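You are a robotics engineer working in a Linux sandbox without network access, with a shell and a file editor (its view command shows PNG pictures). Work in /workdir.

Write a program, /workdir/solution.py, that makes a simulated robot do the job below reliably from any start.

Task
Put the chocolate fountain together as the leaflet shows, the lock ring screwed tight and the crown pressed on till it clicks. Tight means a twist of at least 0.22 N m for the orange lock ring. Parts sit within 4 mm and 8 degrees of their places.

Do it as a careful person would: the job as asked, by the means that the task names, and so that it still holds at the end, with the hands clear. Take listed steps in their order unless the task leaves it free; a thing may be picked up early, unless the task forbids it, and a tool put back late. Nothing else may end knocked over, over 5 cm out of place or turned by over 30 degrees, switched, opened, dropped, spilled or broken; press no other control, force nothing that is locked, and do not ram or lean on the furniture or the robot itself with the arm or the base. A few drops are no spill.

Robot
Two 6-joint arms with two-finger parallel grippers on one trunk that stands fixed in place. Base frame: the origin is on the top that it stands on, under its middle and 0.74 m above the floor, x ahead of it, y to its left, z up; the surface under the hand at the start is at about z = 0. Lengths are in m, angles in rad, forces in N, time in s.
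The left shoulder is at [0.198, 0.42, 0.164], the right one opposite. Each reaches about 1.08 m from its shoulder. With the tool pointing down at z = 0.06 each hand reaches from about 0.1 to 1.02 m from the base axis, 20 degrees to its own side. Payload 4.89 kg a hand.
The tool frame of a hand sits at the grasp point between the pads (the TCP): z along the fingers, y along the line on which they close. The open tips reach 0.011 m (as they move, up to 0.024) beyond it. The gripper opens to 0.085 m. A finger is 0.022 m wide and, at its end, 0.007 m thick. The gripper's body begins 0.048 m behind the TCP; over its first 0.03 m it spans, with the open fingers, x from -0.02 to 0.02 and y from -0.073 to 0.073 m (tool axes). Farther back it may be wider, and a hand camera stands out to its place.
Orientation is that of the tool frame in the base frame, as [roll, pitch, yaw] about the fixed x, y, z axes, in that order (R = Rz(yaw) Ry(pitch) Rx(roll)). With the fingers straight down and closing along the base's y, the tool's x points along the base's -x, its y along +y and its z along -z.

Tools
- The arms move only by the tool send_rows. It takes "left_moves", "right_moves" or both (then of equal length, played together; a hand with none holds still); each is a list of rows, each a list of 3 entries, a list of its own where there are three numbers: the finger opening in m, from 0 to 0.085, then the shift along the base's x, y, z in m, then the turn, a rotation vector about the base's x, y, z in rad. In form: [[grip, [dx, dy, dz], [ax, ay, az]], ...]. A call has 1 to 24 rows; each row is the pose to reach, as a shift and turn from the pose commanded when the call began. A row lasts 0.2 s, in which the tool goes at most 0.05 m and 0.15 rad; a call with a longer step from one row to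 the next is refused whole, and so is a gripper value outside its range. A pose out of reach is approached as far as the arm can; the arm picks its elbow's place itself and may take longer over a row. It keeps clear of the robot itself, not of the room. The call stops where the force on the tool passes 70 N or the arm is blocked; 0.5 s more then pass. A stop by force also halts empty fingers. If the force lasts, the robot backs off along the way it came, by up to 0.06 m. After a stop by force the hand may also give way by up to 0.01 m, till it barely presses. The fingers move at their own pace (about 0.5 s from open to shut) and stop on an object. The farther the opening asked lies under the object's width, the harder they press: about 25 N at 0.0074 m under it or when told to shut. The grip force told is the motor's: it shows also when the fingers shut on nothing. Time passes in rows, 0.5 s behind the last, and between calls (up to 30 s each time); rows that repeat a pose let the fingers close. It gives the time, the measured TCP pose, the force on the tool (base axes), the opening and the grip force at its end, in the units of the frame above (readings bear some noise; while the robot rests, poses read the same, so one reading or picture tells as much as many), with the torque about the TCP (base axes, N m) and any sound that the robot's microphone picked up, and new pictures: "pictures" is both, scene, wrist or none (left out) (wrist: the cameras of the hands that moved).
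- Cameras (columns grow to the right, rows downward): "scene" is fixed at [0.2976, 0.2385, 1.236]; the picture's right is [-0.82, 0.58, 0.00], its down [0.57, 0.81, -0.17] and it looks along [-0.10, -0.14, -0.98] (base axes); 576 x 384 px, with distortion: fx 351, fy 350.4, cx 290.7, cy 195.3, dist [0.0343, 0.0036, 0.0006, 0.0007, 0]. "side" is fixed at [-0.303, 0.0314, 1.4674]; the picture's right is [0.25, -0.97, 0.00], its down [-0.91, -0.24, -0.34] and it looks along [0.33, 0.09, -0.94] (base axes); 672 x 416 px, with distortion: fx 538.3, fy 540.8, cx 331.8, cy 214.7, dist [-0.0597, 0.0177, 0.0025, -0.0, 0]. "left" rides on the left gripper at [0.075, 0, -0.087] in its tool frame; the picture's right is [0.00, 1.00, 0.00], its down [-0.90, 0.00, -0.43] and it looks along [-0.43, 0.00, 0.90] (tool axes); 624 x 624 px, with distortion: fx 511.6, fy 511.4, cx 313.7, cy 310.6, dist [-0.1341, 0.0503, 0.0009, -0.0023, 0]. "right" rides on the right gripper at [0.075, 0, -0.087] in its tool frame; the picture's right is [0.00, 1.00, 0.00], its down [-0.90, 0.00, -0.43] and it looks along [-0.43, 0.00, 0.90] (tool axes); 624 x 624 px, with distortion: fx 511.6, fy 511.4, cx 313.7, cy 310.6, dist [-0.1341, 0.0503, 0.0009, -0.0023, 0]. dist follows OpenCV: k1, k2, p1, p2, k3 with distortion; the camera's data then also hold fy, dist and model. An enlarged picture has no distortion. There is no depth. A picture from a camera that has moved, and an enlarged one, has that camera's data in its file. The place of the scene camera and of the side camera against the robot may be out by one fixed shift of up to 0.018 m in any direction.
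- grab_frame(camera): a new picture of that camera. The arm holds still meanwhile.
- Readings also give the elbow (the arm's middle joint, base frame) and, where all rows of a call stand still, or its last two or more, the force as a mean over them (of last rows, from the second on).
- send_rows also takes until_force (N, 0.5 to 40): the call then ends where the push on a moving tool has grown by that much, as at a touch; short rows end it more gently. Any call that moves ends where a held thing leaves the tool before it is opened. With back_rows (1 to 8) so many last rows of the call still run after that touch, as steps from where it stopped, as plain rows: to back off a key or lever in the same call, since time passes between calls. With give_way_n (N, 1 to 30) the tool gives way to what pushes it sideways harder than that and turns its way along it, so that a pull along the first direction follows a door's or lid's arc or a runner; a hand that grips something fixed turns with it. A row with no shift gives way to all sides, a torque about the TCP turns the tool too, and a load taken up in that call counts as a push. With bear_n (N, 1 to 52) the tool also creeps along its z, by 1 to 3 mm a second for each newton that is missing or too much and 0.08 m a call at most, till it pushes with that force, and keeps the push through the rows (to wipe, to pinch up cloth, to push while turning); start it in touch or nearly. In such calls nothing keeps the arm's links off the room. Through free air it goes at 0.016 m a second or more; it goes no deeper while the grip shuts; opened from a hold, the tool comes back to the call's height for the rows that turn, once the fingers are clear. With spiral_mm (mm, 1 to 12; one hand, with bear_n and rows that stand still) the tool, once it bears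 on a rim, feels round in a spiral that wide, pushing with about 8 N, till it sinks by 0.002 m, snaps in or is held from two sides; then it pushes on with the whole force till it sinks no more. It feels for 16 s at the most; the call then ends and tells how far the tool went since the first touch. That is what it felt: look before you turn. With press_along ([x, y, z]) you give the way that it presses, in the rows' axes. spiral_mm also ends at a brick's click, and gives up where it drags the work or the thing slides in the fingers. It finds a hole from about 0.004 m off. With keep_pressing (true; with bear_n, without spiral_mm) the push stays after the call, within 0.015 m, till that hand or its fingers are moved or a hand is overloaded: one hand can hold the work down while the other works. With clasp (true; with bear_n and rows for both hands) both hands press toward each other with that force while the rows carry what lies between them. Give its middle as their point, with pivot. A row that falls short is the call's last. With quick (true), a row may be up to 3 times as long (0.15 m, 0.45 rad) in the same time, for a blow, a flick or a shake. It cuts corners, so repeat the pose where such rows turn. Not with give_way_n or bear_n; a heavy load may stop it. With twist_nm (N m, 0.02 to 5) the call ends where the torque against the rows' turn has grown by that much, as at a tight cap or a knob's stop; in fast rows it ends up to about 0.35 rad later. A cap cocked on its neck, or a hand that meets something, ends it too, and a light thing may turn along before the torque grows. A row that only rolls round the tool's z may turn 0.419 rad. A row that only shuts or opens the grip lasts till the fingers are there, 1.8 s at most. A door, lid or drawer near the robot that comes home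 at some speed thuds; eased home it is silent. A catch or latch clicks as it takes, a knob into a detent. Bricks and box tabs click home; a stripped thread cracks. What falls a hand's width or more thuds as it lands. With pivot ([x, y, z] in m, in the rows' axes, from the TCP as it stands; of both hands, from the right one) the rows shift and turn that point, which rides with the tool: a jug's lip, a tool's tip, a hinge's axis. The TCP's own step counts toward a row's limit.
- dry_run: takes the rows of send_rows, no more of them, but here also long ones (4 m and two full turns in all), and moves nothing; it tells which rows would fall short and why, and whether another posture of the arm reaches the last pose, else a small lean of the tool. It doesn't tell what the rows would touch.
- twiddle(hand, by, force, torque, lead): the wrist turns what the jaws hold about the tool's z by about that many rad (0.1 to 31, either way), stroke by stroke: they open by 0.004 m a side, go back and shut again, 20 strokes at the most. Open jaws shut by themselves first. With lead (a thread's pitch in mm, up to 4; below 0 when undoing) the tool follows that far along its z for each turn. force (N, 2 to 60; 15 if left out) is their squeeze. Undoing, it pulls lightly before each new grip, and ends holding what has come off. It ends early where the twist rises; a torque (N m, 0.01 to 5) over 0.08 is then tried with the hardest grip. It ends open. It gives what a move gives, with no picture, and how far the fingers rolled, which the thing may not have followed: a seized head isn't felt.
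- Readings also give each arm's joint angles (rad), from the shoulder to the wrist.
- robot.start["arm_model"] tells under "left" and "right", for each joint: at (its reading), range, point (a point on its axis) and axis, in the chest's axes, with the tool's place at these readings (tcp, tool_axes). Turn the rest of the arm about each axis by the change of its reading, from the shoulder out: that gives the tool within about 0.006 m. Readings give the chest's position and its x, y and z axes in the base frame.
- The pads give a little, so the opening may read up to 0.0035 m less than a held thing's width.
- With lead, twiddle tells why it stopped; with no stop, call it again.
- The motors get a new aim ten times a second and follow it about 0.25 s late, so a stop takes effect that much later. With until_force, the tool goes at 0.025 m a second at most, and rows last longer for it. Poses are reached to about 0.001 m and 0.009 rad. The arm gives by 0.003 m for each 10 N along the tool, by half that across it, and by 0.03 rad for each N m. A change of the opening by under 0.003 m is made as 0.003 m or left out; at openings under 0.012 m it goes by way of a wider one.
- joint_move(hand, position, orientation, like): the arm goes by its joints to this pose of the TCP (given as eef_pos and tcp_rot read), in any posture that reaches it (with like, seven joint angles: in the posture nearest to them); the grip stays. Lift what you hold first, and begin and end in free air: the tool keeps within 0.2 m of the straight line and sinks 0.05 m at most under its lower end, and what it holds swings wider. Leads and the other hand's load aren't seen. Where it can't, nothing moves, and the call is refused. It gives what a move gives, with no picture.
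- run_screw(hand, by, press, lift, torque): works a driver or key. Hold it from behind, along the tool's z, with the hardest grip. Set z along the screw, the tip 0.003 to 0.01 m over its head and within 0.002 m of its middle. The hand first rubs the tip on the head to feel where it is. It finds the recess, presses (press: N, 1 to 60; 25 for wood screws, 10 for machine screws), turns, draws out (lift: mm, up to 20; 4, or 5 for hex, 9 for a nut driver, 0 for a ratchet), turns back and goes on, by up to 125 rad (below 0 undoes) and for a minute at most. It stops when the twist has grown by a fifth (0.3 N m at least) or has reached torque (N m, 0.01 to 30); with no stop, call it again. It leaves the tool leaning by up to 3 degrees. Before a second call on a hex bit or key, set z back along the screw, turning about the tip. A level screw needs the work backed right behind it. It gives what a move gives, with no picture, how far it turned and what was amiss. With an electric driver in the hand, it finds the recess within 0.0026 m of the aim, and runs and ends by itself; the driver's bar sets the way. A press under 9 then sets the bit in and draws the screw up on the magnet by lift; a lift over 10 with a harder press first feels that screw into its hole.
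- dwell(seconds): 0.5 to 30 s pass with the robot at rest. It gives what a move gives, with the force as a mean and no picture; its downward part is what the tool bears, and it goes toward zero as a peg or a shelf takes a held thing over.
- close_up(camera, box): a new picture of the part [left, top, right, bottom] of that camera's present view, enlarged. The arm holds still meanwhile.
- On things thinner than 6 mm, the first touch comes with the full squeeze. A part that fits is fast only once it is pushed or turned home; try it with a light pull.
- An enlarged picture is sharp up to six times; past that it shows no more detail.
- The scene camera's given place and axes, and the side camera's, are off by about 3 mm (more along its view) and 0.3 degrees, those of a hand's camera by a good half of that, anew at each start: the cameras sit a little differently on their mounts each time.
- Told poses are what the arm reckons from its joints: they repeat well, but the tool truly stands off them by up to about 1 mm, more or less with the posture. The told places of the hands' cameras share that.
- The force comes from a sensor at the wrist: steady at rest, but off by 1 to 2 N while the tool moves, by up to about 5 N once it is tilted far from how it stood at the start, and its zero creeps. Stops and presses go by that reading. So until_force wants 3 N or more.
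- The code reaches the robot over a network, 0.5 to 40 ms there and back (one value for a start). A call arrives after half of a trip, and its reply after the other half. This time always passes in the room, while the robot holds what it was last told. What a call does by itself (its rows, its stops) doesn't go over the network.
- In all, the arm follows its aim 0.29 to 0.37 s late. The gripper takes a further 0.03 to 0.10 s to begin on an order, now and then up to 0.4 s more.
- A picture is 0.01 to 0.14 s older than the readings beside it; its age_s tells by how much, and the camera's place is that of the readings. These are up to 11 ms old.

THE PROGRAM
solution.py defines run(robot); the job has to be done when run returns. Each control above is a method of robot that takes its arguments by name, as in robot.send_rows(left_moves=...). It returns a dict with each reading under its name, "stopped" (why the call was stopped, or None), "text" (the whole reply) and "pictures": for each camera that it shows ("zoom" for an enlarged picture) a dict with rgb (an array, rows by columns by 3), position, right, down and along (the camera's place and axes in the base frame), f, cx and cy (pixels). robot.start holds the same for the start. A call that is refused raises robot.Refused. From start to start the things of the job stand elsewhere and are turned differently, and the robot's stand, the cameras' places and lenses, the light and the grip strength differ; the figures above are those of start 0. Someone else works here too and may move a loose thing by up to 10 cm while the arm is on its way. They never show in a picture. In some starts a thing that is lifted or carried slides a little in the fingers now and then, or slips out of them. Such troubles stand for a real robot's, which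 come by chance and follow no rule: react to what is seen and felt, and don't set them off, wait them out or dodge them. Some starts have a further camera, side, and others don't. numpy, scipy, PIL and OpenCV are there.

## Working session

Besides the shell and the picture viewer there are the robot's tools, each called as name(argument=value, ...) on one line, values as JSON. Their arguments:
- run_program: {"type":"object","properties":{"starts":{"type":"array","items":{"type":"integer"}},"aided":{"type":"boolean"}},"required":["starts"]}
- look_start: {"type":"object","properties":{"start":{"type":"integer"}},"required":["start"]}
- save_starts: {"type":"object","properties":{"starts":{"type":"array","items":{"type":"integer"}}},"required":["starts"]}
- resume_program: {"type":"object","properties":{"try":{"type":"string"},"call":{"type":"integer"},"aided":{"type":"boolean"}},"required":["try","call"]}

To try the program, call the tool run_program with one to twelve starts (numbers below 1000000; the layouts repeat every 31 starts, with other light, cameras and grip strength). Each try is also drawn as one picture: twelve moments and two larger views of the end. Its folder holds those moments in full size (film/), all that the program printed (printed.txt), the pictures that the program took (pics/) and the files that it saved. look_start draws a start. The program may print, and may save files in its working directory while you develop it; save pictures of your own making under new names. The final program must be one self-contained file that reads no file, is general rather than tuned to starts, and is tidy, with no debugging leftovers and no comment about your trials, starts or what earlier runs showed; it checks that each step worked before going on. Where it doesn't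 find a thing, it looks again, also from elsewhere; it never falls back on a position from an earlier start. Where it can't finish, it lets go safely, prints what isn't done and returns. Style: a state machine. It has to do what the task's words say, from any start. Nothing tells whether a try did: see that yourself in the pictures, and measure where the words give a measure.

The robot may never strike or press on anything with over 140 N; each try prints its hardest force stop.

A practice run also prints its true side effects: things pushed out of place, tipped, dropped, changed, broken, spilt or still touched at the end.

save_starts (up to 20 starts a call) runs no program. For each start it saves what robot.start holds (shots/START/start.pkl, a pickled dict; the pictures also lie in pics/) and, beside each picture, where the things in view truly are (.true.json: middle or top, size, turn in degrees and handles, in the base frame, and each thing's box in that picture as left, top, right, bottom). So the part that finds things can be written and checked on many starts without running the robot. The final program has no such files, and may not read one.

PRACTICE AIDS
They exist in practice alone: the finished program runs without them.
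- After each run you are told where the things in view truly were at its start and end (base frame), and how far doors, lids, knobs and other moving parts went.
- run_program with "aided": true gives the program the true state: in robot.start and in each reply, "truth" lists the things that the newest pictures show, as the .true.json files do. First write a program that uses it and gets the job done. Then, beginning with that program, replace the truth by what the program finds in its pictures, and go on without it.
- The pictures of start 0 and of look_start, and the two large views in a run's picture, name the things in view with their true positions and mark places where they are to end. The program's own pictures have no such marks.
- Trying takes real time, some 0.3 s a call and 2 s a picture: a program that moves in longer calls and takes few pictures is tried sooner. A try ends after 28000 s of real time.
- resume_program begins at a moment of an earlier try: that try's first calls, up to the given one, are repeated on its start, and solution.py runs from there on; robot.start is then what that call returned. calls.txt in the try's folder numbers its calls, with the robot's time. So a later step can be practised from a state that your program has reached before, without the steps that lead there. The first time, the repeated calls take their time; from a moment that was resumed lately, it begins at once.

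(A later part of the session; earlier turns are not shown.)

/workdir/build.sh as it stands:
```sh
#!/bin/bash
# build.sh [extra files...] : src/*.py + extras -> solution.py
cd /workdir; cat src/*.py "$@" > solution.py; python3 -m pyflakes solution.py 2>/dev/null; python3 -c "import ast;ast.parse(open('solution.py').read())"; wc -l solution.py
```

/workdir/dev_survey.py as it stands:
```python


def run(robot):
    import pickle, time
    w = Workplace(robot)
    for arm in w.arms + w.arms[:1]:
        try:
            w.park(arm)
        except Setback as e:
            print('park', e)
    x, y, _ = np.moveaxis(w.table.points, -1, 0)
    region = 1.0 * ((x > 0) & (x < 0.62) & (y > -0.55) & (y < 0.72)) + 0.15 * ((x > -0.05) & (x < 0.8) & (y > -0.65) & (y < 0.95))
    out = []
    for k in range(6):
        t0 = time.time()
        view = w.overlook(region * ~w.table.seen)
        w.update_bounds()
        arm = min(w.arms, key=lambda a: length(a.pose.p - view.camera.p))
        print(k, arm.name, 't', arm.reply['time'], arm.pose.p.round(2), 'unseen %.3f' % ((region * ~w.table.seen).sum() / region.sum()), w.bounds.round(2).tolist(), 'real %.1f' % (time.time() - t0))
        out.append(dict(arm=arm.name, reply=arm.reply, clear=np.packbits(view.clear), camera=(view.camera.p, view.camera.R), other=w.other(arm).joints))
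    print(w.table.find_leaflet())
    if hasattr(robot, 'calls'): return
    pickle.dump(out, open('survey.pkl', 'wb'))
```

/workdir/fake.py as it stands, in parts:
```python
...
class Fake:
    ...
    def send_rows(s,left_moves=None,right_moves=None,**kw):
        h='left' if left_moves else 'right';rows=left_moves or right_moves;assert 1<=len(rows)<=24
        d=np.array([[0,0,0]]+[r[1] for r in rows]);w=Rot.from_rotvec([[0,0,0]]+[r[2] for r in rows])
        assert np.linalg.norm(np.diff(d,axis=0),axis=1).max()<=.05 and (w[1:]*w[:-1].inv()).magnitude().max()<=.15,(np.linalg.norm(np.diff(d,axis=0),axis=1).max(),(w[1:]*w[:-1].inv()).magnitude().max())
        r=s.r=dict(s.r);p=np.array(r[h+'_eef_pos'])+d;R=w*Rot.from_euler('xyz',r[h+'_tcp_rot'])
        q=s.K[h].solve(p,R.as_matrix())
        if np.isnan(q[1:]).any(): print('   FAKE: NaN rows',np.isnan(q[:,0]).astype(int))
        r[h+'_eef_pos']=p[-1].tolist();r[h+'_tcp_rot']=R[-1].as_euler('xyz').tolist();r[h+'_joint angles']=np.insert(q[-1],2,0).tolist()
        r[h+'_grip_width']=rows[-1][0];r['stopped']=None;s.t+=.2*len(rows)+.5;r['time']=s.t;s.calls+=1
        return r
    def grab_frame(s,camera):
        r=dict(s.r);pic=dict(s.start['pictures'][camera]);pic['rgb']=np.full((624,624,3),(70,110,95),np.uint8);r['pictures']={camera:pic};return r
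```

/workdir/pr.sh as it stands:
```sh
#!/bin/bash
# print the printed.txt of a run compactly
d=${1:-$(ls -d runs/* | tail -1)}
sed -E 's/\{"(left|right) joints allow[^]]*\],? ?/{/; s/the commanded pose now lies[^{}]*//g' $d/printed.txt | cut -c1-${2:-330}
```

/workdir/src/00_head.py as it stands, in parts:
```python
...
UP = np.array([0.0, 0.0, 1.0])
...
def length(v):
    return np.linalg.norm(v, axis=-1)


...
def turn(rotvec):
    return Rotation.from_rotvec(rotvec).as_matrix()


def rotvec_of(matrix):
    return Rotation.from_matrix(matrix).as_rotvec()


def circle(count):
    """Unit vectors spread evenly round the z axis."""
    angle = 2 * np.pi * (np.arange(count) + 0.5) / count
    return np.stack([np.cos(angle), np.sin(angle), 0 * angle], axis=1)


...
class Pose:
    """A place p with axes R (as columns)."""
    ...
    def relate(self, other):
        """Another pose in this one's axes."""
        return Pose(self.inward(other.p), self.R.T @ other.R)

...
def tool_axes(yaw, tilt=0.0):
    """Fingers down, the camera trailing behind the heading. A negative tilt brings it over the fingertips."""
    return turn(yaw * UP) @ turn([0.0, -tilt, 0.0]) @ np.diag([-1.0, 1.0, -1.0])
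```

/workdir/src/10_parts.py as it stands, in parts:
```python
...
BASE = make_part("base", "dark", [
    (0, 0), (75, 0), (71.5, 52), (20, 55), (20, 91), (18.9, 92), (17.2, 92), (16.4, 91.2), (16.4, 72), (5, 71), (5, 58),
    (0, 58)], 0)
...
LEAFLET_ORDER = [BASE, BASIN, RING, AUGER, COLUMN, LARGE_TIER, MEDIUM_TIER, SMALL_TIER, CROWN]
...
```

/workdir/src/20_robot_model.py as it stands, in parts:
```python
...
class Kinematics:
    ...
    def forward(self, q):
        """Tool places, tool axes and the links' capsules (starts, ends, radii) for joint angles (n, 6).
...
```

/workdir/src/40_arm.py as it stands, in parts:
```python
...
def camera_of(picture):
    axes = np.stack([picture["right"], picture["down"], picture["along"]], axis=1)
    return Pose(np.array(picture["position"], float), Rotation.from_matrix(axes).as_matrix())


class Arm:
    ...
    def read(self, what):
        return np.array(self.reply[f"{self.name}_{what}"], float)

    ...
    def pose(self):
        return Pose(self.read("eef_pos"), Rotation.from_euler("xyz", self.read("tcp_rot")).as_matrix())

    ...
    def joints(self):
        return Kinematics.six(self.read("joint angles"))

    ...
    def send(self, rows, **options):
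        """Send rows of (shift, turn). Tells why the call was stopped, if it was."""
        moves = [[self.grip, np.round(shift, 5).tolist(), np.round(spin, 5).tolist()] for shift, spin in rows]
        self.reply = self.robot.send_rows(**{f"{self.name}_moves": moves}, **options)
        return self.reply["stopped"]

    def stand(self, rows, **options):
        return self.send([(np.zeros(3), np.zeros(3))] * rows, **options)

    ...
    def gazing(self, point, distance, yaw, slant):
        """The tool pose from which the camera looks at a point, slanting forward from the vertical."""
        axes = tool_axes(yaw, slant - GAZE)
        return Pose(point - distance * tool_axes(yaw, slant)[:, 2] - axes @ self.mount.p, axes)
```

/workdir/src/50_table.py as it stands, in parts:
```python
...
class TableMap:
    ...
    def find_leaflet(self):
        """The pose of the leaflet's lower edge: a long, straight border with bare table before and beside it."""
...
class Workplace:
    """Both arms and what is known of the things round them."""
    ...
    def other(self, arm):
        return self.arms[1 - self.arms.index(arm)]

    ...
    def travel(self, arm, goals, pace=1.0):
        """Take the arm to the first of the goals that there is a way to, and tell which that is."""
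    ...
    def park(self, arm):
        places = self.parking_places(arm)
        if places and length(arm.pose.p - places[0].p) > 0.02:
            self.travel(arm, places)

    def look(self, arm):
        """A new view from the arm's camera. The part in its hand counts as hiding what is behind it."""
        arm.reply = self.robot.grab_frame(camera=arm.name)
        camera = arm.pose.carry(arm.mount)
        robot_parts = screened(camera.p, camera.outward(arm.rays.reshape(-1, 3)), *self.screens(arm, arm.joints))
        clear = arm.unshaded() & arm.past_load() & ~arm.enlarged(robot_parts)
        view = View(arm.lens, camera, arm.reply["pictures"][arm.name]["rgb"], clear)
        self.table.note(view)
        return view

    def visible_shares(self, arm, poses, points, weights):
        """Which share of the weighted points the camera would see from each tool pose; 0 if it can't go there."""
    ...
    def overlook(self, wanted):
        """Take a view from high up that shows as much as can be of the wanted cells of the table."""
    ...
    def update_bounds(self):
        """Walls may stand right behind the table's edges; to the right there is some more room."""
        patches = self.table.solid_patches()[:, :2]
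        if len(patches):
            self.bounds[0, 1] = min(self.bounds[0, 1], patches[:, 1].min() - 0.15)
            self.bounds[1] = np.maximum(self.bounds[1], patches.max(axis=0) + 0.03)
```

run_program(starts=[0,1,2,3,4,5,6,7,8,18,21,29], aided=true)

```text
start 0: the program crashed; ended at 13 s after 4 calls; force stops 0; side effects: none; picture: runs/012_start0/film.png
truly, at the start (base frame, m): fountain base middle [0.235, 0.164, 0.046], turned -180.0 degrees; fountain basin middle [0.268, 0.378, 0.016], turned 175.0 degrees; white auger middle [0.413, 0.008, 0.082], turned -92.0 degrees; fountain column middle [0.028, -0.128, 0.071], turned -30.0 degrees; large tier middle [0.229, -0.026, 0.018], turned -128.0 degrees; medium tier middle [0.409, -0.196, 0.017], turned 70.0 degrees; small tier middle [0.137, -0.248, 0.015], turned 88.0 degrees; orange lock ring middle [0.087, 0.572, 0.007], turned 134.0 degrees; purple crown middle [0.339, 0.544, 0.012], turned -138.0 degrees; leaflet middle [0.636, 0.15, 0.133], turned -86.0 degrees; drying block middle [0.415, 0.044, 0.015], turned -92.0 degrees
truly, at the end (base frame, m): fountain base middle [0.235, 0.164, 0.046], turned -180.0 degrees; fountain basin middle [0.268, 0.378, 0.016], turned 175.0 degrees; white auger middle [0.413, 0.008, 0.082], turned -92.0 degrees; fountain column middle [0.028, -0.128, 0.071], turned -30.0 degrees; large tier middle [0.229, -0.026, 0.018], turned -128.0 degrees; medium tier middle [0.409, -0.196, 0.017], turned 70.0 degrees; small tier middle [0.137, -0.248, 0.015], turned 88.0 degrees; orange lock ring middle [0.087, 0.572, 0.007], turned 134.0 degrees; purple crown middle [0.339, 0.544, 0.012], turned -138.0 degrees
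Traceback (most recent call last):
  File "solution.py", line 991, in run
    view = w.overlook(region * ~w.table.seen)
  File "solution.py", line 968, in overlook
    return self.look(arm)
           ~~~~~~~~~^^^^^
  File "solution.py", line 933, in look
    camera = arm.pose.carry(arm.mount)
             ^^^^^^^^
  File "solution.py", line 714, in pose
    return Pose(self.read("eef_pos"), Rotation.from_euler("xyz", self.read("tcp_rot")).as_matrix())
                ~~~~~~~~~^^^^^^^^^^^
  File "solution.py", line 710, in read
    return np.array(self.reply[f"{self.name}_{what}"], float)
                    ~~~~~~~~~~^^^^^^^^^^^^^^^^^^^^^^^
KeyError: 'right_eef_pos'

start 1: the program crashed; ended at 11 s after 4 calls; force stops 0; side effects: none; picture: runs/012_start1/film.png
truly, at the start (base frame, m): fountain base middle [0.238, 0.095, 0.046], turned 60.0 degrees; fountain basin middle [0.344, 0.343, 0.016], turned 153.0 degrees; white auger middle [0.479, -0.062, 0.082], turned -86.0 degrees; fountain column middle [0.259, -0.238, 0.071], turned 139.0 degrees; large tier middle [0.213, -0.122, 0.018], turned -91.0 degrees; medium tier middle [0.365, -0.346, 0.017], turned 174.0 degrees; small tier middle [0.062, -0.275, 0.015], turned -16.0 degrees; orange lock ring middle [0.198, 0.55, 0.007], turned 44.0 degrees; purple crown middle [0.078, 0.235, 0.012], turned 20.0 degrees; milk pan middle [0.63, -0.46, 0.049], turned -90.0 degrees; leaflet middle [0.643, 0.143, 0.133], turned -95.0 degrees; drying block middle [0.476, -0.026, 0.015], turned -86.0 degrees
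truly, at the end (base frame, m): fountain base middle [0.238, 0.095, 0.046], turned 60.0 degrees; fountain basin middle [0.344, 0.343, 0.016], turned 153.0 degrees; white auger middle [0.479, -0.062, 0.082], turned -86.0 degrees; fountain column middle [0.259, -0.238, 0.071], turned 139.0 degrees; large tier middle [0.213, -0.122, 0.018], turned -91.0 degrees; medium tier middle [0.365, -0.346, 0.017], turned 174.0 degrees; small tier middle [0.062, -0.275, 0.015], turned -16.0 degrees; orange lock ring middle [0.198, 0.55, 0.007], turned 44.0 degrees; purple crown middle [0.078, 0.235, 0.012], turned 20.0 degrees
Traceback (most recent call last):
  File "solution.py", line 991, in run
    view = w.overlook(region * ~w.table.seen)
  File "solution.py", line 968, in overlook
    return self.look(arm)
           ~~~~~~~~~^^^^^
  File "solution.py", line 933, in look
    camera = arm.pose.carry(arm.mount)
             ^^^^^^^^
  File "solution.py", line 714, in pose
    return Pose(self.read("eef_pos"), Rotation.from_euler("xyz", self.read("tcp_rot")).as_matrix())
                ~~~~~~~~~^^^^^^^^^^^
  File "solution.py", line 710, in read
    return np.array(self.reply[f"{self.name}_{what}"], float)
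                    ~~~~~~~~~~^^^^^^^^^^^^^^^^^^^^^^^
KeyError: 'right_eef_pos'

start 2: the program crashed; ended at 12 s after 4 calls; force stops 0; side effects: none; picture: runs/012_start2/film.png
truly, at the start (base frame, m): fountain base middle [0.283, 0.055, 0.046], turned -95.0 degrees; fountain basin middle [0.053, 0.217, 0.016], turned 127.0 degrees; white auger middle [0.388, -0.153, 0.082], turned -98.0 degrees; fountain column middle [0.399, 0.235, 0.071], turned 121.0 degrees; large tier middle [0.233, -0.141, 0.018], turned -94.0 degrees; medium tier middle [0.458, -0.318, 0.017], turned -31.0 degrees; small tier middle [0.253, -0.344, 0.015], turned 18.0 degrees; orange lock ring middle [0.327, 0.351, 0.007], turned -168.0 degrees; purple crown middle [0.389, 0.549, 0.012], turned 147.0 degrees; milk pan middle [0.63, -0.46, 0.049], turned -90.0 degrees; leaflet middle [0.588, 0.14, 0.133], turned -79.0 degrees; drying block middle [0.393, -0.118, 0.015], turned -98.0 degrees
truly, at the end (base frame, m): fountain base middle [0.283, 0.055, 0.046], turned -95.0 degrees; fountain basin middle [0.053, 0.217, 0.016], turned 127.0 degrees; white auger middle [0.388, -0.153, 0.082], turned -98.0 degrees; fountain column middle [0.399, 0.235, 0.071], turned 121.0 degrees; large tier middle [0.233, -0.141, 0.018], turned -94.0 degrees; medium tier middle [0.458, -0.318, 0.017], turned -31.0 degrees; small tier middle [0.253, -0.344, 0.015], turned 18.0 degrees; orange lock ring middle [0.327, 0.351, 0.007], turned -168.0 degrees; purple crown middle [0.389, 0.549, 0.012], turned 147.0 degrees
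Traceback (most recent call last):
  File "solution.py", line 991, in run
    view = w.overlook(region * ~w.table.seen)
  File "solution.py", line 968, in overlook
    return self.look(arm)
           ~~~~~~~~~^^^^^
  File "solution.py", line 933, in look
    camera = arm.pose.carry(arm.mount)
             ^^^^^^^^
  File "solution.py", line 714, in pose
    return Pose(self.read("eef_pos"), Rotation.from_euler("xyz", self.read("tcp_rot")).as_matrix())
                ~~~~~~~~~^^^^^^^^^^^
  File "solution.py", line 710, in read
    return np.array(self.reply[f"{self.name}_{what}"], float)
                    ~~~~~~~~~~^^^^^^^^^^^^^^^^^^^^^^^
KeyError: 'right_eef_pos'

start 3: the program crashed; ended at 14 s after 5 calls; force stops 0; side effects: none; picture: runs/012_start3/film.png
truly, at the start (base frame, m): fountain base middle [0.314, -0.042, 0.046], turned -52.0 degrees; fountain basin middle [0.111, 0.209, 0.016], turned 57.0 degrees; white auger middle [0.439, -0.349, 0.082], turned -95.0 degrees; fountain column middle [0.11, -0.187, 0.071], turned 61.0 degrees; large tier middle [0.303, -0.285, 0.018], turned -170.0 degrees; medium tier middle [0.409, -0.497, 0.017], turned 110.0 degrees; small tier middle [0.224, -0.477, 0.015], turned -60.0 degrees; orange lock ring middle [0.415, 0.243, 0.007], turned -85.0 degrees; purple crown middle [0.465, -0.069, 0.012], turned 6.0 degrees; milk pan middle [0.68, -0.61, 0.049], turned -90.0 degrees; leaflet middle [0.665, -0.021, 0.133], turned -82.0 degrees; drying block middle [0.443, -0.314, 0.015], turned -95.0 degrees
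truly, at the end (base frame, m): fountain base middle [0.314, -0.042, 0.046], turned -52.0 degrees; fountain basin middle [0.111, 0.209, 0.016], turned 57.0 degrees; white auger middle [0.439, -0.349, 0.082], turned -95.0 degrees; fountain column middle [0.11, -0.187, 0.071], turned 61.0 degrees; large tier middle [0.303, -0.285, 0.018], turned -170.0 degrees; medium tier middle [0.409, -0.497, 0.017], turned 110.0 degrees; small tier middle [0.224, -0.477, 0.015], turned -60.0 degrees; orange lock ring middle [0.415, 0.243, 0.007], turned -85.0 degrees; purple crown middle [0.465, -0.069, 0.012], turned 6.0 degrees; drying block middle [0.443, -0.314, 0.015], turned -95.0 degrees
Traceback (most recent call last):
  File "solution.py", line 991, in run
    view = w.overlook(region * ~w.table.seen)
  File "solution.py", line 968, in overlook
    return self.look(arm)
           ~~~~~~~~~^^^^^
  File "solution.py", line 933, in look
    camera = arm.pose.carry(arm.mount)
             ^^^^^^^^
  File "solution.py", line 714, in pose
    return Pose(self.read("eef_pos"), Rotation.from_euler("xyz", self.read("tcp_rot")).as_matrix())
                ~~~~~~~~~^^^^^^^^^^^
  File "solution.py", line 710, in read
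    return np.array(self.reply[f"{self.name}_{what}"], float)
                    ~~~~~~~~~~^^^^^^^^^^^^^^^^^^^^^^^
KeyError: 'right_eef_pos'

start 4: the program crashed; ended at 11 s after 4 calls; force stops 0; side effects: none; picture: runs/012_start4/film.png
truly, at the start (base frame, m): fountain base middle [0.284, 0.05, 0.046], turned -56.0 degrees; fountain basin middle [0.288, 0.27, 0.016], turned -174.0 degrees; white auger middle [0.414, -0.244, 0.082], turned -83.0 degrees; fountain column middle [0.463, -0.337, 0.071], turned 141.0 degrees; large tier middle [0.273, -0.225, 0.018], turned 101.0 degrees; medium tier middle [0.362, -0.46, 0.017], turned 128.0 degrees; small tier middle [0.06, -0.205, 0.015], turned 125.0 degrees; orange lock ring middle [0.074, 0.2, 0.007], turned 36.0 degrees; purple crown middle [0.489, 0.231, 0.012], turned 29.0 degrees; leaflet middle [0.587, -0.066, 0.133], turned -83.0 degrees; milk pan middle [0.63, -0.56, 0.049], turned -90.0 degrees; drying block middle [0.41, -0.209, 0.015], turned -83.0 degrees
truly, at the end (base frame, m): fountain base middle [0.284, 0.05, 0.046], turned -56.0 degrees; fountain basin middle [0.288, 0.27, 0.016], turned -174.0 degrees; white auger middle [0.414, -0.244, 0.082], turned -83.0 degrees; fountain column middle [0.463, -0.337, 0.071], turned 141.0 degrees; large tier middle [0.273, -0.225, 0.018], turned 101.0 degrees; medium tier middle [0.362, -0.46, 0.017], turned 128.0 degrees; small tier middle [0.06, -0.205, 0.015], turned 125.0 degrees; orange lock ring middle [0.074, 0.2, 0.007], turned 36.0 degrees; purple crown middle [0.489, 0.231, 0.012], turned 29.0 degrees; drying block middle [0.41, -0.209, 0.015], turned -83.0 degrees
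Traceback (most recent call last):
  File "solution.py", line 991, in run
    view = w.overlook(region * ~w.table.seen)
  File "solution.py", line 968, in overlook
    return self.look(arm)
           ~~~~~~~~~^^^^^
  File "solution.py", line 933, in look
    camera = arm.pose.carry(arm.mount)
             ^^^^^^^^
  File "solution.py", line 714, in pose
    return Pose(self.read("eef_pos"), Rotation.from_euler("xyz", self.read("tcp_rot")).as_matrix())
                ~~~~~~~~~^^^^^^^^^^^
  File "solution.py", line 710, in read
    return np.array(self.reply[f"{self.name}_{what}"], float)
                    ~~~~~~~~~~^^^^^^^^^^^^^^^^^^^^^^^
KeyError: 'right_eef_pos'

start 5: the program crashed; ended at 14 s after 5 calls; force stops 0; side effects: none; picture: runs/012_start5/film.png
truly, at the start (base frame, m): fountain base middle [0.203, -0.004, 0.046], turned -69.0 degrees; fountain basin middle [0.125, 0.221, 0.016], turned -20.0 degrees; white auger middle [0.448, -0.246, 0.082], turned -98.0 degrees; fountain column middle [0.435, -0.005, 0.071], turned 178.0 degrees; large tier middle [0.28, -0.188, 0.018], turned 1.0 degrees; medium tier middle [0.41, -0.369, 0.017], turned 136.0 degrees; small tier middle [0.228, -0.404, 0.015], turned -175.0 degrees; orange lock ring middle [0.446, 0.278, 0.007], turned -11.0 degrees; purple crown middle [0.438, 0.074, 0.012], turned 86.0 degrees; milk pan middle [0.63, -0.56, 0.049], turned -90.0 degrees; leaflet middle [0.638, -0.086, 0.133], turned -88.0 degrees; drying block middle [0.453, -0.21, 0.015], turned -98.0 degrees
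truly, at the end (base frame, m): fountain base middle [0.203, -0.004, 0.046], turned -69.0 degrees; fountain basin middle [0.125, 0.221, 0.016], turned -20.0 degrees; white auger middle [0.448, -0.246, 0.082], turned -98.0 degrees; fountain column middle [0.435, -0.005, 0.071], turned 178.0 degrees; large tier middle [0.28, -0.188, 0.018], turned 1.0 degrees; medium tier middle [0.41, -0.369, 0.017], turned 136.0 degrees; small tier middle [0.228, -0.404, 0.015], turned -175.0 degrees; orange lock ring middle [0.446, 0.278, 0.007], turned -11.0 degrees; purple crown middle [0.438, 0.074, 0.012], turned 86.0 degrees; drying block middle [0.453, -0.21, 0.015], turned -98.0 degrees
Traceback (most recent call last):
  File "solution.py", line 991, in run
    view = w.overlook(region * ~w.table.seen)
  File "solution.py", line 968, in overlook
    return self.look(arm)
           ~~~~~~~~~^^^^^
  File "solution.py", line 933, in look
    camera = arm.pose.carry(arm.mount)
             ^^^^^^^^
  File "solution.py", line 714, in pose
    return Pose(self.read("eef_pos"), Rotation.from_euler("xyz", self.read("tcp_rot")).as_matrix())
                ~~~~~~~~~^^^^^^^^^^^
  File "solution.py", line 710, in read
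    return np.array(self.reply[f"{self.name}_{what}"], float)
                    ~~~~~~~~~~^^^^^^^^^^^^^^^^^^^^^^^
KeyError: 'right_eef_pos'

start 6: the program crashed; ended at 12 s after 4 calls; force stops 0; side effects: none; picture: runs/012_start6/film.png
truly, at the start (base frame, m): fountain base middle [0.355, 0.194, 0.046], turned -103.0 degrees; fountain basin middle [0.355, 0.503, 0.016], turned -137.0 degrees; white auger middle [0.465, -0.087, 0.082], turned -106.0 degrees; fountain column middle [0.49, -0.196, 0.071], turned -129.0 degrees; large tier middle [0.252, -0.013, 0.018], turned -62.0 degrees; medium tier middle [0.368, -0.231, 0.017], turned 168.0 degrees; small tier middle [0.126, -0.228, 0.015], turned -8.0 degrees; orange lock ring middle [0.129, 0.248, 0.007], turned 166.0 degrees; purple crown middle [0.491, 0.339, 0.012], turned -6.0 degrees; leaflet middle [0.657, 0.029, 0.133], turned -96.0 degrees; drying block middle [0.475, -0.052, 0.015], turned -106.0 degrees; milk pan middle [0.68, -0.41, 0.049], turned -90.0 degrees
truly, at the end (base frame, m): fountain base middle [0.355, 0.194, 0.046], turned -103.0 degrees; fountain basin middle [0.355, 0.503, 0.016], turned -137.0 degrees; white auger middle [0.465, -0.087, 0.082], turned -106.0 degrees; fountain column middle [0.49, -0.196, 0.071], turned -129.0 degrees; large tier middle [0.252, -0.013, 0.018], turned -62.0 degrees; medium tier middle [0.368, -0.231, 0.017], turned 168.0 degrees; small tier middle [0.126, -0.228, 0.015], turned -8.0 degrees; orange lock ring middle [0.129, 0.248, 0.007], turned 166.0 degrees; purple crown middle [0.491, 0.339, 0.012], turned -6.0 degrees
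Traceback (most recent call last):
  File "solution.py", line 991, in run
    view = w.overlook(region * ~w.table.seen)
  File "solution.py", line 968, in overlook
    return self.look(arm)
           ~~~~~~~~~^^^^^
  File "solution.py", line 933, in look
    camera = arm.pose.carry(arm.mount)
             ^^^^^^^^
  File "solution.py", line 714, in pose
    return Pose(self.read("eef_pos"), Rotation.from_euler("xyz", self.read("tcp_rot")).as_matrix())
                ~~~~~~~~~^^^^^^^^^^^
  File "solution.py", line 710, in read
    return np.array(self.reply[f"{self.name}_{what}"], float)
                    ~~~~~~~~~~^^^^^^^^^^^^^^^^^^^^^^^
KeyError: 'right_eef_pos'

start 7: the program crashed; ended at 11 s after 4 calls; force stops 0; side effects: none; picture: runs/012_start7/film.png
truly, at the start (base frame, m): fountain base middle [0.282, -0.031, 0.046], turned -96.0 degrees; fountain basin middle [0.233, 0.219, 0.016], turned -149.0 degrees; white auger middle [0.446, -0.267, 0.082], turned -91.0 degrees; fountain column middle [0.416, 0.068, 0.071], turned -81.0 degrees; large tier middle [0.228, -0.209, 0.018], turned -82.0 degrees; medium tier middle [0.383, -0.429, 0.017], turned -168.0 degrees; small tier middle [0.188, -0.358, 0.015], turned -40.0 degrees; orange lock ring middle [0.243, 0.428, 0.007], turned 78.0 degrees; purple crown middle [0.433, 0.349, 0.012], turned -105.0 degrees; milk pan middle [0.63, -0.56, 0.049], turned -90.0 degrees; leaflet middle [0.616, 0.008, 0.133], turned -89.0 degrees; drying block middle [0.446, -0.231, 0.015], turned -91.0 degrees
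truly, at the end (base frame, m): fountain base middle [0.282, -0.031, 0.046], turned -96.0 degrees; fountain basin middle [0.233, 0.219, 0.016], turned -149.0 degrees; white auger middle [0.446, -0.267, 0.082], turned -91.0 degrees; fountain column middle [0.416, 0.068, 0.071], turned -81.0 degrees; large tier middle [0.228, -0.209, 0.018], turned -82.0 degrees; medium tier middle [0.383, -0.429, 0.017], turned -168.0 degrees; small tier middle [0.188, -0.358, 0.015], turned -40.0 degrees; orange lock ring middle [0.243, 0.428, 0.007], turned 78.0 degrees; purple crown middle [0.433, 0.349, 0.012], turned -105.0 degrees; drying block middle [0.446, -0.231, 0.015], turned -91.0 degrees
Traceback (most recent call last):
  File "solution.py", line 991, in run
    view = w.overlook(region * ~w.table.seen)
  File "solution.py", line 968, in overlook
    return self.look(arm)
           ~~~~~~~~~^^^^^
  File "solution.py", line 933, in look
    camera = arm.pose.carry(arm.mount)
             ^^^^^^^^
  File "solution.py", line 714, in pose
    return Pose(self.read("eef_pos"), Rotation.from_euler("xyz", self.read("tcp_rot")).as_matrix())
                ~~~~~~~~~^^^^^^^^^^^
  File "solution.py", line 710, in read
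    return np.array(self.reply[f"{self.name}_{what}"], float)
                    ~~~~~~~~~~^^^^^^^^^^^^^^^^^^^^^^^
KeyError: 'right_eef_pos'

start 8: the program crashed; ended at 12 s after 4 calls; force stops 0; side effects: none; picture: runs/012_start8/film.png
truly, at the start (base frame, m): fountain base middle [0.407, 0.215, 0.046], turned -88.0 degrees; fountain basin middle [0.369, 0.45, 0.016], turned 16.0 degrees; white auger middle [0.404, -0.026, 0.082], turned -97.0 degrees; fountain column middle [0.501, -0.088, 0.071], turned 15.0 degrees; large tier middle [0.281, -0.038, 0.018], turned 3.0 degrees; medium tier middle [0.382, -0.301, 0.017], turned 133.0 degrees; small tier middle [0.116, -0.058, 0.015], turned -75.0 degrees; orange lock ring middle [0.179, 0.486, 0.007], turned 5.0 degrees; purple crown middle [0.234, 0.216, 0.012], turned 139.0 degrees; leaflet middle [0.666, 0.233, 0.133], turned -82.0 degrees; drying block middle [0.409, 0.01, 0.015], turned -97.0 degrees; milk pan middle [0.68, -0.36, 0.049], turned -90.0 degrees
truly, at the end (base frame, m): fountain base middle [0.407, 0.215, 0.046], turned -88.0 degrees; fountain basin middle [0.369, 0.45, 0.016], turned 16.0 degrees; white auger middle [0.404, -0.026, 0.082], turned -97.0 degrees; fountain column middle [0.501, -0.088, 0.071], turned 15.0 degrees; large tier middle [0.281, -0.038, 0.018], turned 3.0 degrees; medium tier middle [0.382, -0.301, 0.017], turned 133.0 degrees; small tier middle [0.116, -0.058, 0.015], turned -75.0 degrees; orange lock ring middle [0.179, 0.486, 0.007], turned 5.0 degrees; purple crown middle [0.234, 0.216, 0.012], turned 139.0 degrees; leaflet middle [0.666, 0.233, 0.133], turned -82.0 degrees
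Traceback (most recent call last):
  File "solution.py", line 991, in run
    view = w.overlook(region * ~w.table.seen)
  File "solution.py", line 968, in overlook
    return self.look(arm)
           ~~~~~~~~~^^^^^
  File "solution.py", line 933, in look
    camera = arm.pose.carry(arm.mount)
             ^^^^^^^^
  File "solution.py", line 714, in pose
    return Pose(self.read("eef_pos"), Rotation.from_euler("xyz", self.read("tcp_rot")).as_matrix())
                ~~~~~~~~~^^^^^^^^^^^
  File "solution.py", line 710, in read
    return np.array(self.reply[f"{self.name}_{what}"], float)
                    ~~~~~~~~~~^^^^^^^^^^^^^^^^^^^^^^^
KeyError: 'right_eef_pos'

start 18: the program crashed; ended at 11 s after 4 calls; force stops 0; side effects: none; picture: runs/012_start18/film.png
truly, at the start (base frame, m): fountain base middle [0.332, 0.053, 0.046], turned -79.0 degrees; fountain basin middle [0.478, 0.297, 0.016], turned 135.0 degrees; white auger middle [0.483, -0.272, 0.082], turned -79.0 degrees; fountain column middle [0.543, -0.385, 0.019], turned -153.0 degrees; large tier middle [0.327, -0.142, 0.018], turned -101.0 degrees; medium tier middle [0.503, -0.473, 0.017], turned 123.0 degrees; small tier middle [0.118, -0.236, 0.015], turned 81.0 degrees; orange lock ring middle [0.155, 0.089, 0.007], turned 62.0 degrees; purple crown middle [0.148, 0.263, 0.012], turned 150.0 degrees; leaflet middle [0.671, -0.137, 0.133], turned -85.0 degrees; milk pan middle [0.68, -0.61, 0.049], turned -90.0 degrees; drying block middle [0.476, -0.236, 0.015], turned -79.0 degrees
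truly, at the end (base frame, m): fountain base middle [0.332, 0.053, 0.046], turned -79.0 degrees; fountain basin middle [0.478, 0.297, 0.016], turned 135.0 degrees; white auger middle [0.483, -0.272, 0.082], turned -79.0 degrees; fountain column middle [0.543, -0.385, 0.019], turned -153.0 degrees; large tier middle [0.327, -0.142, 0.018], turned -101.0 degrees; medium tier middle [0.503, -0.473, 0.017], turned 123.0 degrees; small tier middle [0.118, -0.236, 0.015], turned 81.0 degrees; orange lock ring middle [0.155, 0.089, 0.007], turned 62.0 degrees; purple crown middle [0.148, 0.263, 0.012], turned 150.0 degrees; drying block middle [0.476, -0.236, 0.015], turned -79.0 degrees
Traceback (most recent call last):
  File "solution.py", line 991, in run
    view = w.overlook(region * ~w.table.seen)
  File "solution.py", line 968, in overlook
    return self.look(arm)
           ~~~~~~~~~^^^^^
  File "solution.py", line 933, in look
    camera = arm.pose.carry(arm.mount)
             ^^^^^^^^
  File "solution.py", line 714, in pose
    return Pose(self.read("eef_pos"), Rotation.from_euler("xyz", self.read("tcp_rot")).as_matrix())
                ~~~~~~~~~^^^^^^^^^^^
  File "solution.py", line 710, in read
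    return np.array(self.reply[f"{self.name}_{what}"], float)
                    ~~~~~~~~~~^^^^^^^^^^^^^^^^^^^^^^^
KeyError: 'right_eef_pos'

start 21: the program crashed; ended at 11 s after 4 calls; force stops 0; side effects: none; picture: runs/012_start21/film.png
truly, at the start (base frame, m): fountain base middle [0.452, 0.116, 0.046], turned -98.0 degrees; fountain basin middle [0.23, 0.246, 0.016], turned 117.0 degrees; white auger middle [0.458, -0.139, 0.082], turned -101.0 degrees; fountain column middle [0.471, -0.072, 0.077], turned -101.0 degrees; large tier middle [0.265, 0.009, 0.018], turned -88.0 degrees; medium tier middle [0.366, -0.3, 0.017], turned -48.0 degrees; small tier middle [0.215, -0.22, 0.015], turned 85.0 degrees; orange lock ring middle [0.369, 0.482, 0.007], turned -155.0 degrees; purple crown middle [0.498, 0.261, 0.012], turned -22.0 degrees; leaflet middle [0.709, 0.127, 0.133], turned -92.0 degrees; milk pan middle [0.68, -0.41, 0.049], turned -90.0 degrees; drying block middle [0.465, -0.104, 0.015], turned -101.0 degrees
truly, at the end (base frame, m): fountain base middle [0.452, 0.116, 0.046], turned -98.0 degrees; fountain basin middle [0.23, 0.246, 0.016], turned 117.0 degrees; white auger middle [0.458, -0.139, 0.082], turned -101.0 degrees; fountain column middle [0.471, -0.072, 0.077], turned -101.0 degrees; large tier middle [0.265, 0.009, 0.018], turned -88.0 degrees; medium tier middle [0.366, -0.3, 0.017], turned -48.0 degrees; small tier middle [0.215, -0.22, 0.015], turned 85.0 degrees; orange lock ring middle [0.369, 0.482, 0.007], turned -155.0 degrees; purple crown middle [0.498, 0.261, 0.012], turned -22.0 degrees
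Traceback (most recent call last):
  File "solution.py", line 991, in run
    view = w.overlook(region * ~w.table.seen)
  File "solution.py", line 968, in overlook
    return self.look(arm)
           ~~~~~~~~~^^^^^
  File "solution.py", line 933, in look
    camera = arm.pose.carry(arm.mount)
             ^^^^^^^^
  File "solution.py", line 714, in pose
    return Pose(self.read("eef_pos"), Rotation.from_euler("xyz", self.read("tcp_rot")).as_matrix())
                ~~~~~~~~~^^^^^^^^^^^
  File "solution.py", line 710, in read
    return np.array(self.reply[f"{self.name}_{what}"], float)
                    ~~~~~~~~~~^^^^^^^^^^^^^^^^^^^^^^^
KeyError: 'right_eef_pos'

start 29: the program crashed; ended at 11 s after 4 calls; force stops 0; side effects: none; picture: runs/012_start29/film.png
truly, at the start (base frame, m): fountain base middle [0.074, 0.172, 0.046], turned 99.0 degrees; fountain basin middle [0.33, 0.457, 0.016], turned 70.0 degrees; white auger middle [0.41, -0.114, 0.082], turned -76.0 degrees; fountain column middle [0.344, 0.062, 0.071], turned 128.0 degrees; large tier middle [0.176, -0.054, 0.018], turned 50.0 degrees; medium tier middle [0.362, -0.259, 0.017], turned 176.0 degrees; small tier middle [0.185, -0.296, 0.015], turned -132.0 degrees; orange lock ring middle [0.149, 0.511, 0.007], turned -171.0 degrees; purple crown middle [0.453, 0.25, 0.012], turned 168.0 degrees; leaflet middle [0.647, 0.204, 0.133], turned -94.0 degrees; milk pan middle [0.63, -0.41, 0.049], turned -90.0 degrees; drying block middle [0.401, -0.079, 0.015], turned -76.0 degrees
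truly, at the end (base frame, m): fountain base middle [0.074, 0.172, 0.046], turned 99.0 degrees; fountain basin middle [0.33, 0.457, 0.016], turned 70.0 degrees; white auger middle [0.41, -0.114, 0.082], turned -76.0 degrees; fountain column middle [0.344, 0.062, 0.071], turned 128.0 degrees; large tier middle [0.176, -0.054, 0.018], turned 50.0 degrees; medium tier middle [0.362, -0.259, 0.017], turned 176.0 degrees; small tier middle [0.185, -0.296, 0.015], turned -132.0 degrees; orange lock ring middle [0.149, 0.511, 0.007], turned -171.0 degrees; purple crown middle [0.453, 0.25, 0.012], turned 168.0 degrees; leaflet middle [0.647, 0.204, 0.133], turned -94.0 degrees
Traceback (most recent call last):
  File "solution.py", line 991, in run
    view = w.overlook(region * ~w.table.seen)
  File "solution.py", line 968, in overlook
    return self.look(arm)
           ~~~~~~~~~^^^^^
  File "solution.py", line 933, in look
    camera = arm.pose.carry(arm.mount)
             ^^^^^^^^
  File "solution.py", line 714, in pose
    return Pose(self.read("eef_pos"), Rotation.from_euler("xyz", self.read("tcp_rot")).as_matrix())
                ~~~~~~~~~^^^^^^^^^^^
  File "solution.py", line 710, in read
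    return np.array(self.reply[f"{self.name}_{what}"], float)
                    ~~~~~~~~~~^^^^^^^^^^^^^^^^^^^^^^^
KeyError: 'right_eef_pos'
```

```bash
cd /workdir && rm -rf runs/012_* && python3 - <<'E'
s=open('src/50_table.py').read()
s=s.replace("arm.reply = self.robot.grab_frame(camera=arm.name)","arm.stand(1, pictures=\"wrist\")")
open('src/50_table.py','w').write(s)
s=open('fake.py').read()
s=s.replace("        return r\n    def grab","        if kw.get('pictures'): r=s.grab_frame(h)\n        return r\n    def grab")
open('fake.py','w').write(s)
s=open('dev_survey.py').read()
s=s.replace("        out.append(","        m = arm.pose.relate(camera_of(arm.reply['pictures'][arm.name])); print('   mount', (m.p*1e3).round(2), (rotvec_of(m.R @ arm.mount.R.T)*1e3).round(2), (arm.mount.p*1e3).round(2))\n        out.append(")
open('dev_survey.py','w').write(s)
E
./build.sh dev_survey.py
```

```text
999 solution.py
```

run_program(starts=[0], aided=true)

```text
start 0: the program ran to its end; ended at 44 s after 15 calls; force stops 0; side effects: none; picture: runs/013_start0/film.png
truly, at the start (base frame, m): fountain base middle [0.235, 0.164, 0.046], turned -180.0 degrees; fountain basin middle [0.268, 0.378, 0.016], turned 175.0 degrees; white auger middle [0.413, 0.008, 0.082], turned -92.0 degrees; fountain column middle [0.028, -0.128, 0.071], turned -30.0 degrees; large tier middle [0.229, -0.026, 0.018], turned -128.0 degrees; medium tier middle [0.409, -0.196, 0.017], turned 70.0 degrees; small tier middle [0.137, -0.248, 0.015], turned 88.0 degrees; orange lock ring middle [0.087, 0.572, 0.007], turned 134.0 degrees; purple crown middle [0.339, 0.544, 0.012], turned -138.0 degrees; leaflet middle [0.636, 0.15, 0.133], turned -86.0 degrees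; drying block middle [0.415, 0.044, 0.015], turned -92.0 degrees
truly, at the end (base frame, m): fountain base middle [0.235, 0.164, 0.046], turned -180.0 degrees; fountain basin middle [0.268, 0.378, 0.016], turned 175.0 degrees; white auger middle [0.413, 0.008, 0.082], turned -92.0 degrees; fountain column middle [0.028, -0.128, 0.071], turned -30.0 degrees; large tier middle [0.229, -0.026, 0.018], turned -128.0 degrees; medium tier middle [0.409, -0.196, 0.017], turned 70.0 degrees; small tier middle [0.137, -0.248, 0.015], turned 88.0 degrees; orange lock ring middle [0.087, 0.572, 0.007], turned 134.0 degrees; leaflet middle [0.636, 0.15, 0.133], turned -86.0 degrees
0 right t 14.1 [ 0.4  -0.28  0.45] unseen 0.365 [[-1.0, -0.72], [0.78, 0.9]] real 7.5
   mount [ 74.9   -0.53 -87.2 ] [ 0.05 -0.25 -0.41] [ 74.13   0.39 -87.15]
1 right t 18.2 [ 0.63 -0.41  0.45] unseen 0.171 [[-1.0, -0.72], [0.78, 0.9]] real 6.2
   mount [ 75.4   -1.13 -87.13] [-1.57 -0.75 -1.04] [ 74.13   0.39 -87.15]
2 left t 22.3 [0.25 0.55 0.45] unseen 0.103 [[-1.0, -0.72], [0.78, 0.9]] real 5.0
   mount [ 74.54  -0.18 -88.8 ] [-0.69  0.53 -1.19] [ 75.28   0.58 -89.05]
3 left t 32.5 [0.62 0.24 0.45] unseen 0.037 [[-1.0, -0.72], [0.78, 0.9]] real 10.6
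   mount [ 75.47  -0.14 -88.72] [-0.42 -1.98 -0.36] [ 75.28   0.58 -89.05]
4 right t 37.5 [0.55 0.05 0.45] unseen 0.026 [[-1.0, -0.72], [0.78, 0.9]] real 6.1
   mount [ 74.28  -0.66 -86.95] [-1.06 -0.16 -0.88] [ 74.13   0.39 -87.15]
5 right t 43.5 [ 0.3  -0.5   0.46] unseen 0.015 [[-1.0, -0.72], [0.78, 0.9]] real 7.8
   mount [ 74.18   0.72 -87.46] [ 1.72  0.36 -0.83] [ 74.13   0.39 -87.15]
Pose(p=array([0.54, 0.16, 0.  ]), R=array([[ 0.99862953, -0.05233596,  0.        ],
       [ 0.05233596,  0.99862953,  0.        ],
       [ 0.        ,  0.        ,  1.        ]]))
```

```bash
cd /workdir; ./pr.sh; ls $(ls -d runs/* | tail -1)/pics
```

```text
0 right t 14.1 [ 0.4  -0.28  0.45] unseen 0.365 [[-1.0, -0.72], [0.78, 0.9]] real 7.5
   mount [ 74.9   -0.53 -87.2 ] [ 0.05 -0.25 -0.41] [ 74.13   0.39 -87.15]
1 right t 18.2 [ 0.63 -0.41  0.45] unseen 0.171 [[-1.0, -0.72], [0.78, 0.9]] real 6.2
   mount [ 75.4   -1.13 -87.13] [-1.57 -0.75 -1.04] [ 74.13   0.39 -87.15]
2 left t 22.3 [0.25 0.55 0.45] unseen 0.103 [[-1.0, -0.72], [0.78, 0.9]] real 5.0
   mount [ 74.54  -0.18 -88.8 ] [-0.69  0.53 -1.19] [ 75.28   0.58 -89.05]
3 left t 32.5 [0.62 0.24 0.45] unseen 0.037 [[-1.0, -0.72], [0.78, 0.9]] real 10.6
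   mount [ 75.47  -0.14 -88.72] [-0.42 -1.98 -0.36] [ 75.28   0.58 -89.05]
4 right t 37.5 [0.55 0.05 0.45] unseen 0.026 [[-1.0, -0.72], [0.78, 0.9]] real 6.1
   mount [ 74.28  -0.66 -86.95] [-1.06 -0.16 -0.88] [ 74.13   0.39 -87.15]
5 right t 43.5 [ 0.3  -0.5   0.46] unseen 0.015 [[-1.0, -0.72], [0.78, 0.9]] real 7.8
   mount [ 74.18   0.72 -87.46] [ 1.72  0.36 -0.83] [ 74.13   0.39 -87.15]
Pose(p=array([0.54, 0.16, 0.  ]), R=array([[ 0.99862953, -0.05233596,  0.        ],
       [ 0.05233596,  0.99862953,  0.        ],
       [ 0.        ,  0.        ,  1.        ]]))
000_left.json
000_left.png
000_right.json
000_right.png
000_scene.json
000_scene.png
000_side.json
000_side.png
006_right.json
006_right.png
008_right.json
008_right.png
011_left.json
011_left.png
015_left.json
015_left.png
018_right.json
018_right.png
022_right.json
022_right.png
```

```bash
cd /workdir && cat > dev_noise.py <<'E'


def run(robot):
    w = Workplace(robot)
    arm = w.arms[1]
    rng = np.random.default_rng(1)
    cmd = Pose(np.zeros(3)); rows = []
    c0 = None
    for k in range(14):
        d = rng.uniform(-0.02, 0.02, 3) * (k % 7 not in (3, 4)) + [-0.01, -0.01, 0.005] * np.array(k % 7 not in (3, 4))
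        if k in (8, 9, 10): d = np.array([0.0005, -0.0005, 0])
        sp = rng.uniform(-0.05, 0.05, 3) * (k in (5, 6, 12))
        arm.send([(d, sp)], pictures='wrist')
        cmd = Pose(cmd.p + d, turn(sp) @ cmd.R)
        cam = camera_of(arm.reply['pictures']['right'])
        Rt = cam.R @ arm.mount.R.T
        viacam = Pose(cam.p - Rt @ [0.075, 0, -0.087], Rt)
        fk = arm.kinematics.forward(arm.joints[None])[0][0]
        rows.append(np.r_[arm.pose.p - cmd.p, viacam.p - cmd.p, fk - cmd.p, rotvec_of(cmd.R.T @ arm.pose.R @ tool_axes(0).T), rotvec_of(cmd.R.T @ viacam.R @ tool_axes(0).T)])
    rows = np.array(rows); np.set_printoptions(linewidth=200, suppress=True)
    print(((rows - rows.mean(0)) * 1e3).round(2)); print((rows.std(0) * 1e3).round(2)); print((rows.mean(0) * 1e3).round(2), robot.start['right_eef_pos'])
    print(arm.reply['pictures']['right']['position'], arm.reply['pictures']['right']['right'])
E
./build.sh dev_noise.py
```

```text
997 solution.py
```

run_program(starts=[0], aided=true)

```text
start 0: the program ran to its end; ended at 13 s after 14 calls; force stops 0; side effects: none; picture: runs/014_start0/film.png
truly, at the start (base frame, m): fountain base middle [0.235, 0.164, 0.046], turned -180.0 degrees; fountain basin middle [0.268, 0.378, 0.016], turned 175.0 degrees; white auger middle [0.413, 0.008, 0.082], turned -92.0 degrees; fountain column middle [0.028, -0.128, 0.071], turned -30.0 degrees; large tier middle [0.229, -0.026, 0.018], turned -128.0 degrees; medium tier middle [0.409, -0.196, 0.017], turned 70.0 degrees; small tier middle [0.137, -0.248, 0.015], turned 88.0 degrees; orange lock ring middle [0.087, 0.572, 0.007], turned 134.0 degrees; purple crown middle [0.339, 0.544, 0.012], turned -138.0 degrees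; leaflet middle [0.636, 0.15, 0.133], turned -86.0 degrees; drying block middle [0.415, 0.044, 0.015], turned -92.0 degrees
truly, at the end (base frame, m): fountain base middle [0.235, 0.164, 0.046], turned -180.0 degrees; fountain basin middle [0.268, 0.378, 0.016], turned 175.0 degrees; white auger middle [0.413, 0.008, 0.082], turned -92.0 degrees; fountain column middle [0.028, -0.128, 0.071], turned -30.0 degrees; large tier middle [0.229, -0.026, 0.018], turned -128.0 degrees; medium tier middle [0.409, -0.196, 0.017], turned 70.0 degrees; small tier middle [0.137, -0.248, 0.015], turned 88.0 degrees; orange lock ring middle [0.087, 0.572, 0.007], turned 134.0 degrees; purple crown middle [0.339, 0.544, 0.012], turned -138.0 degrees; drying block middle [0.415, 0.044, 0.015], turned -92.0 degrees; leaflet middle [0.636, 0.15, 0.133], turned -86.0 degrees
[[ 0.14  0.18  0.49  0.27  0.07  0.1   0.42 -0.46 -0.69 -2.15 -0.34 -0.35 -2.19  0.09 -0.72]
 [-0.36  0.11  0.   -0.34  0.02  0.02  0.22 -0.34  0.73  0.04 -0.34 -0.35 -0.89  0.09 -0.64]
 [ 0.05 -0.22  0.57 -0.33 -0.16  0.67 -0.3   0.16  1.01 -2.15 -0.34 -0.35 -1.37 -1.03 -0.63]
 [ 0.05 -0.12  0.07 -0.23 -0.06  0.18 -0.17  0.23  0.39 -2.15 -0.34 -0.35 -1.39  0.18 -0.59]
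 [ 0.15 -0.12  0.07 -0.23 -0.17  0.18 -0.17  0.23  0.39 -2.15 -0.34 -0.35 -1.41  0.18 -0.71]
 [ 0.   -0.36 -0.36  0.4  -0.03 -0.57  0.22  0.42 -0.8   0.15 -2.09 -2.12  0.41 -1.82 -2.31]
 [-0.08  0.1  -0.34 -0.12  0.03 -0.26 -0.22  0.3   0.21  0.75  0.22  1.3   1.45  0.33  0.34]
 [-0.1  -0.1   0.27  0.01 -0.52  0.28  0.17 -0.45  0.23  2.81  0.25 -0.7   2.31 -0.21 -0.08]
 [ 0.2   0.1   0.07  0.41  0.15  0.09  0.2  -0.23 -0.48  1.81  2.25 -0.67  0.92  1.01 -0.  ]
 [-0.3   0.5   0.07 -0.08  0.65  0.1  -0.3   0.27 -0.48  0.81  0.25 -0.7   1.01  0.9  -0.14]
 [ 0.3   0.4  -0.03  0.31  0.23 -0.    0.16  0.62 -0.05  0.81  2.25 -0.67  0.75  1.   -0.14]
 [ 0.3   0.4  -0.03  0.32  0.23  0.    0.16  0.62 -0.05  0.81  0.25 -0.7   0.75  0.88 -0.15]
 [ 0.11 -0.51 -0.31 -0.03 -0.34 -0.28 -0.36 -0.62 -0.23  1.31 -0.83  3.01  0.37 -1.04  2.55]
 [-0.46 -0.33 -0.53 -0.34 -0.11 -0.52 -0.02 -0.73 -0.16 -0.69 -0.84  3.   -0.72 -0.56  3.23]]
[0.23 0.29 0.3  0.28 0.27 0.31 0.24 0.44 0.51 1.57 1.09 1.39 1.27 0.83 1.33]
[560.98  -3.3  316.85 561.74  -2.86 316.99 561.    -3.3  316.86   1.56  -1.66   0.94   0.89  -2.18   1.2 ] [0.5611, -0.0033, 0.3168]
[ 0.4335 -0.0734  0.4535] [-0.1219  0.9907 -0.0601]
```

```bash
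cd /workdir && cat > dev_views.py <<'E'


NAMES={'fountain base':'base','fountain basin':'basin','orange lock ring':'lock ring','white auger':'auger','fountain column':'column','large tier':'large tier','medium tier':'medium tier','small tier':'small tier','purple crown':'crown'}
def run(robot):
    import pickle, time
    w = Workplace(robot)
    for arm in w.arms + w.arms[:1]:
        try:
            w.park(arm)
        except Setback as e:
            print('park', e)
    x, y, _ = np.moveaxis(w.table.points, -1, 0)
    region = 1.0 * ((x > 0) & (x < 0.62) & (y > -0.55) & (y < 0.72)) + 0.15 * ((x > -0.05) & (x < 0.8) & (y > -0.65) & (y < 0.95))
    out = []
    T = {t['name']: t for t in robot.start['truth']}
    def keep(arm, view, tag):
        T.update({t['name']: t for t in arm.reply['truth']})
        out.append(dict(tag=tag, arm=arm.name, reply=arm.reply, clear=np.packbits(view.clear), camera=(view.camera.p, view.camera.R), other=w.other(arm).joints))
    for k in range(5):
        view = w.overlook(region * ~w.table.seen)
        w.update_bounds()
        keep(min(w.arms, key=lambda a: length(a.pose.p - view.camera.p)), view, 'survey')
    w.leaflet = w.table.find_leaflet()
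    P = {p.name: p for p in LEAFLET_ORDER}
    if CLOSE:
      for n, t in T.items():
        if n in NAMES: w.places[P[NAMES[n]]] = Pose(np.array([*t['centre'][:2], t['foot_top_z'][0]]))
      for arm in w.arms:
        w.park(w.other(arm))
        for part, pose in w.places.items():
            if part is not BASE and (pose.p[1] > 0.0) != (arm.name == 'left'): continue
            specs = [(0.24, 0, .3), (0.24, 1.57, .3), (0.24, 3.1, .3), (0.24, -1.57, .3), (0.36, -.7, .1), (0.19, .5, .7), (0.19, -2.2, .7)] if part is BASE else [(0.2, 0, .15), (0.18, 0, .65), (0.17, 1.5, .95)]
            for d, yaw, slant in specs:
                top = pose.p + part.solid.height * UP * (0.8 if part.solid.height > 0.1 else 1)
                poses = [arm.gazing(top, d, yaw + dy, slant) for dy in (0, .4, -.4, .8, -.8, 1.4, -1.4, 2, -2, 3)]
                sh = w.visible_shares(arm, poses, top + 0.03 * circle(8), np.ones(8))
                try: w.travel(arm, [p for p, s in zip(poses, sh) if s > 0.9] or poses[:1])
                except Setback as e:
                    print(part.name, d, yaw, slant, e); continue
                keep(arm, w.look(arm), part.name)
    pickle.dump((out, T), open('survey.pkl', 'wb'))
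E
echo "CLOSE=True" > dev_flag.py; ./build.sh dev_views.py dev_flag.py
```

```text
1017 solution.py
```

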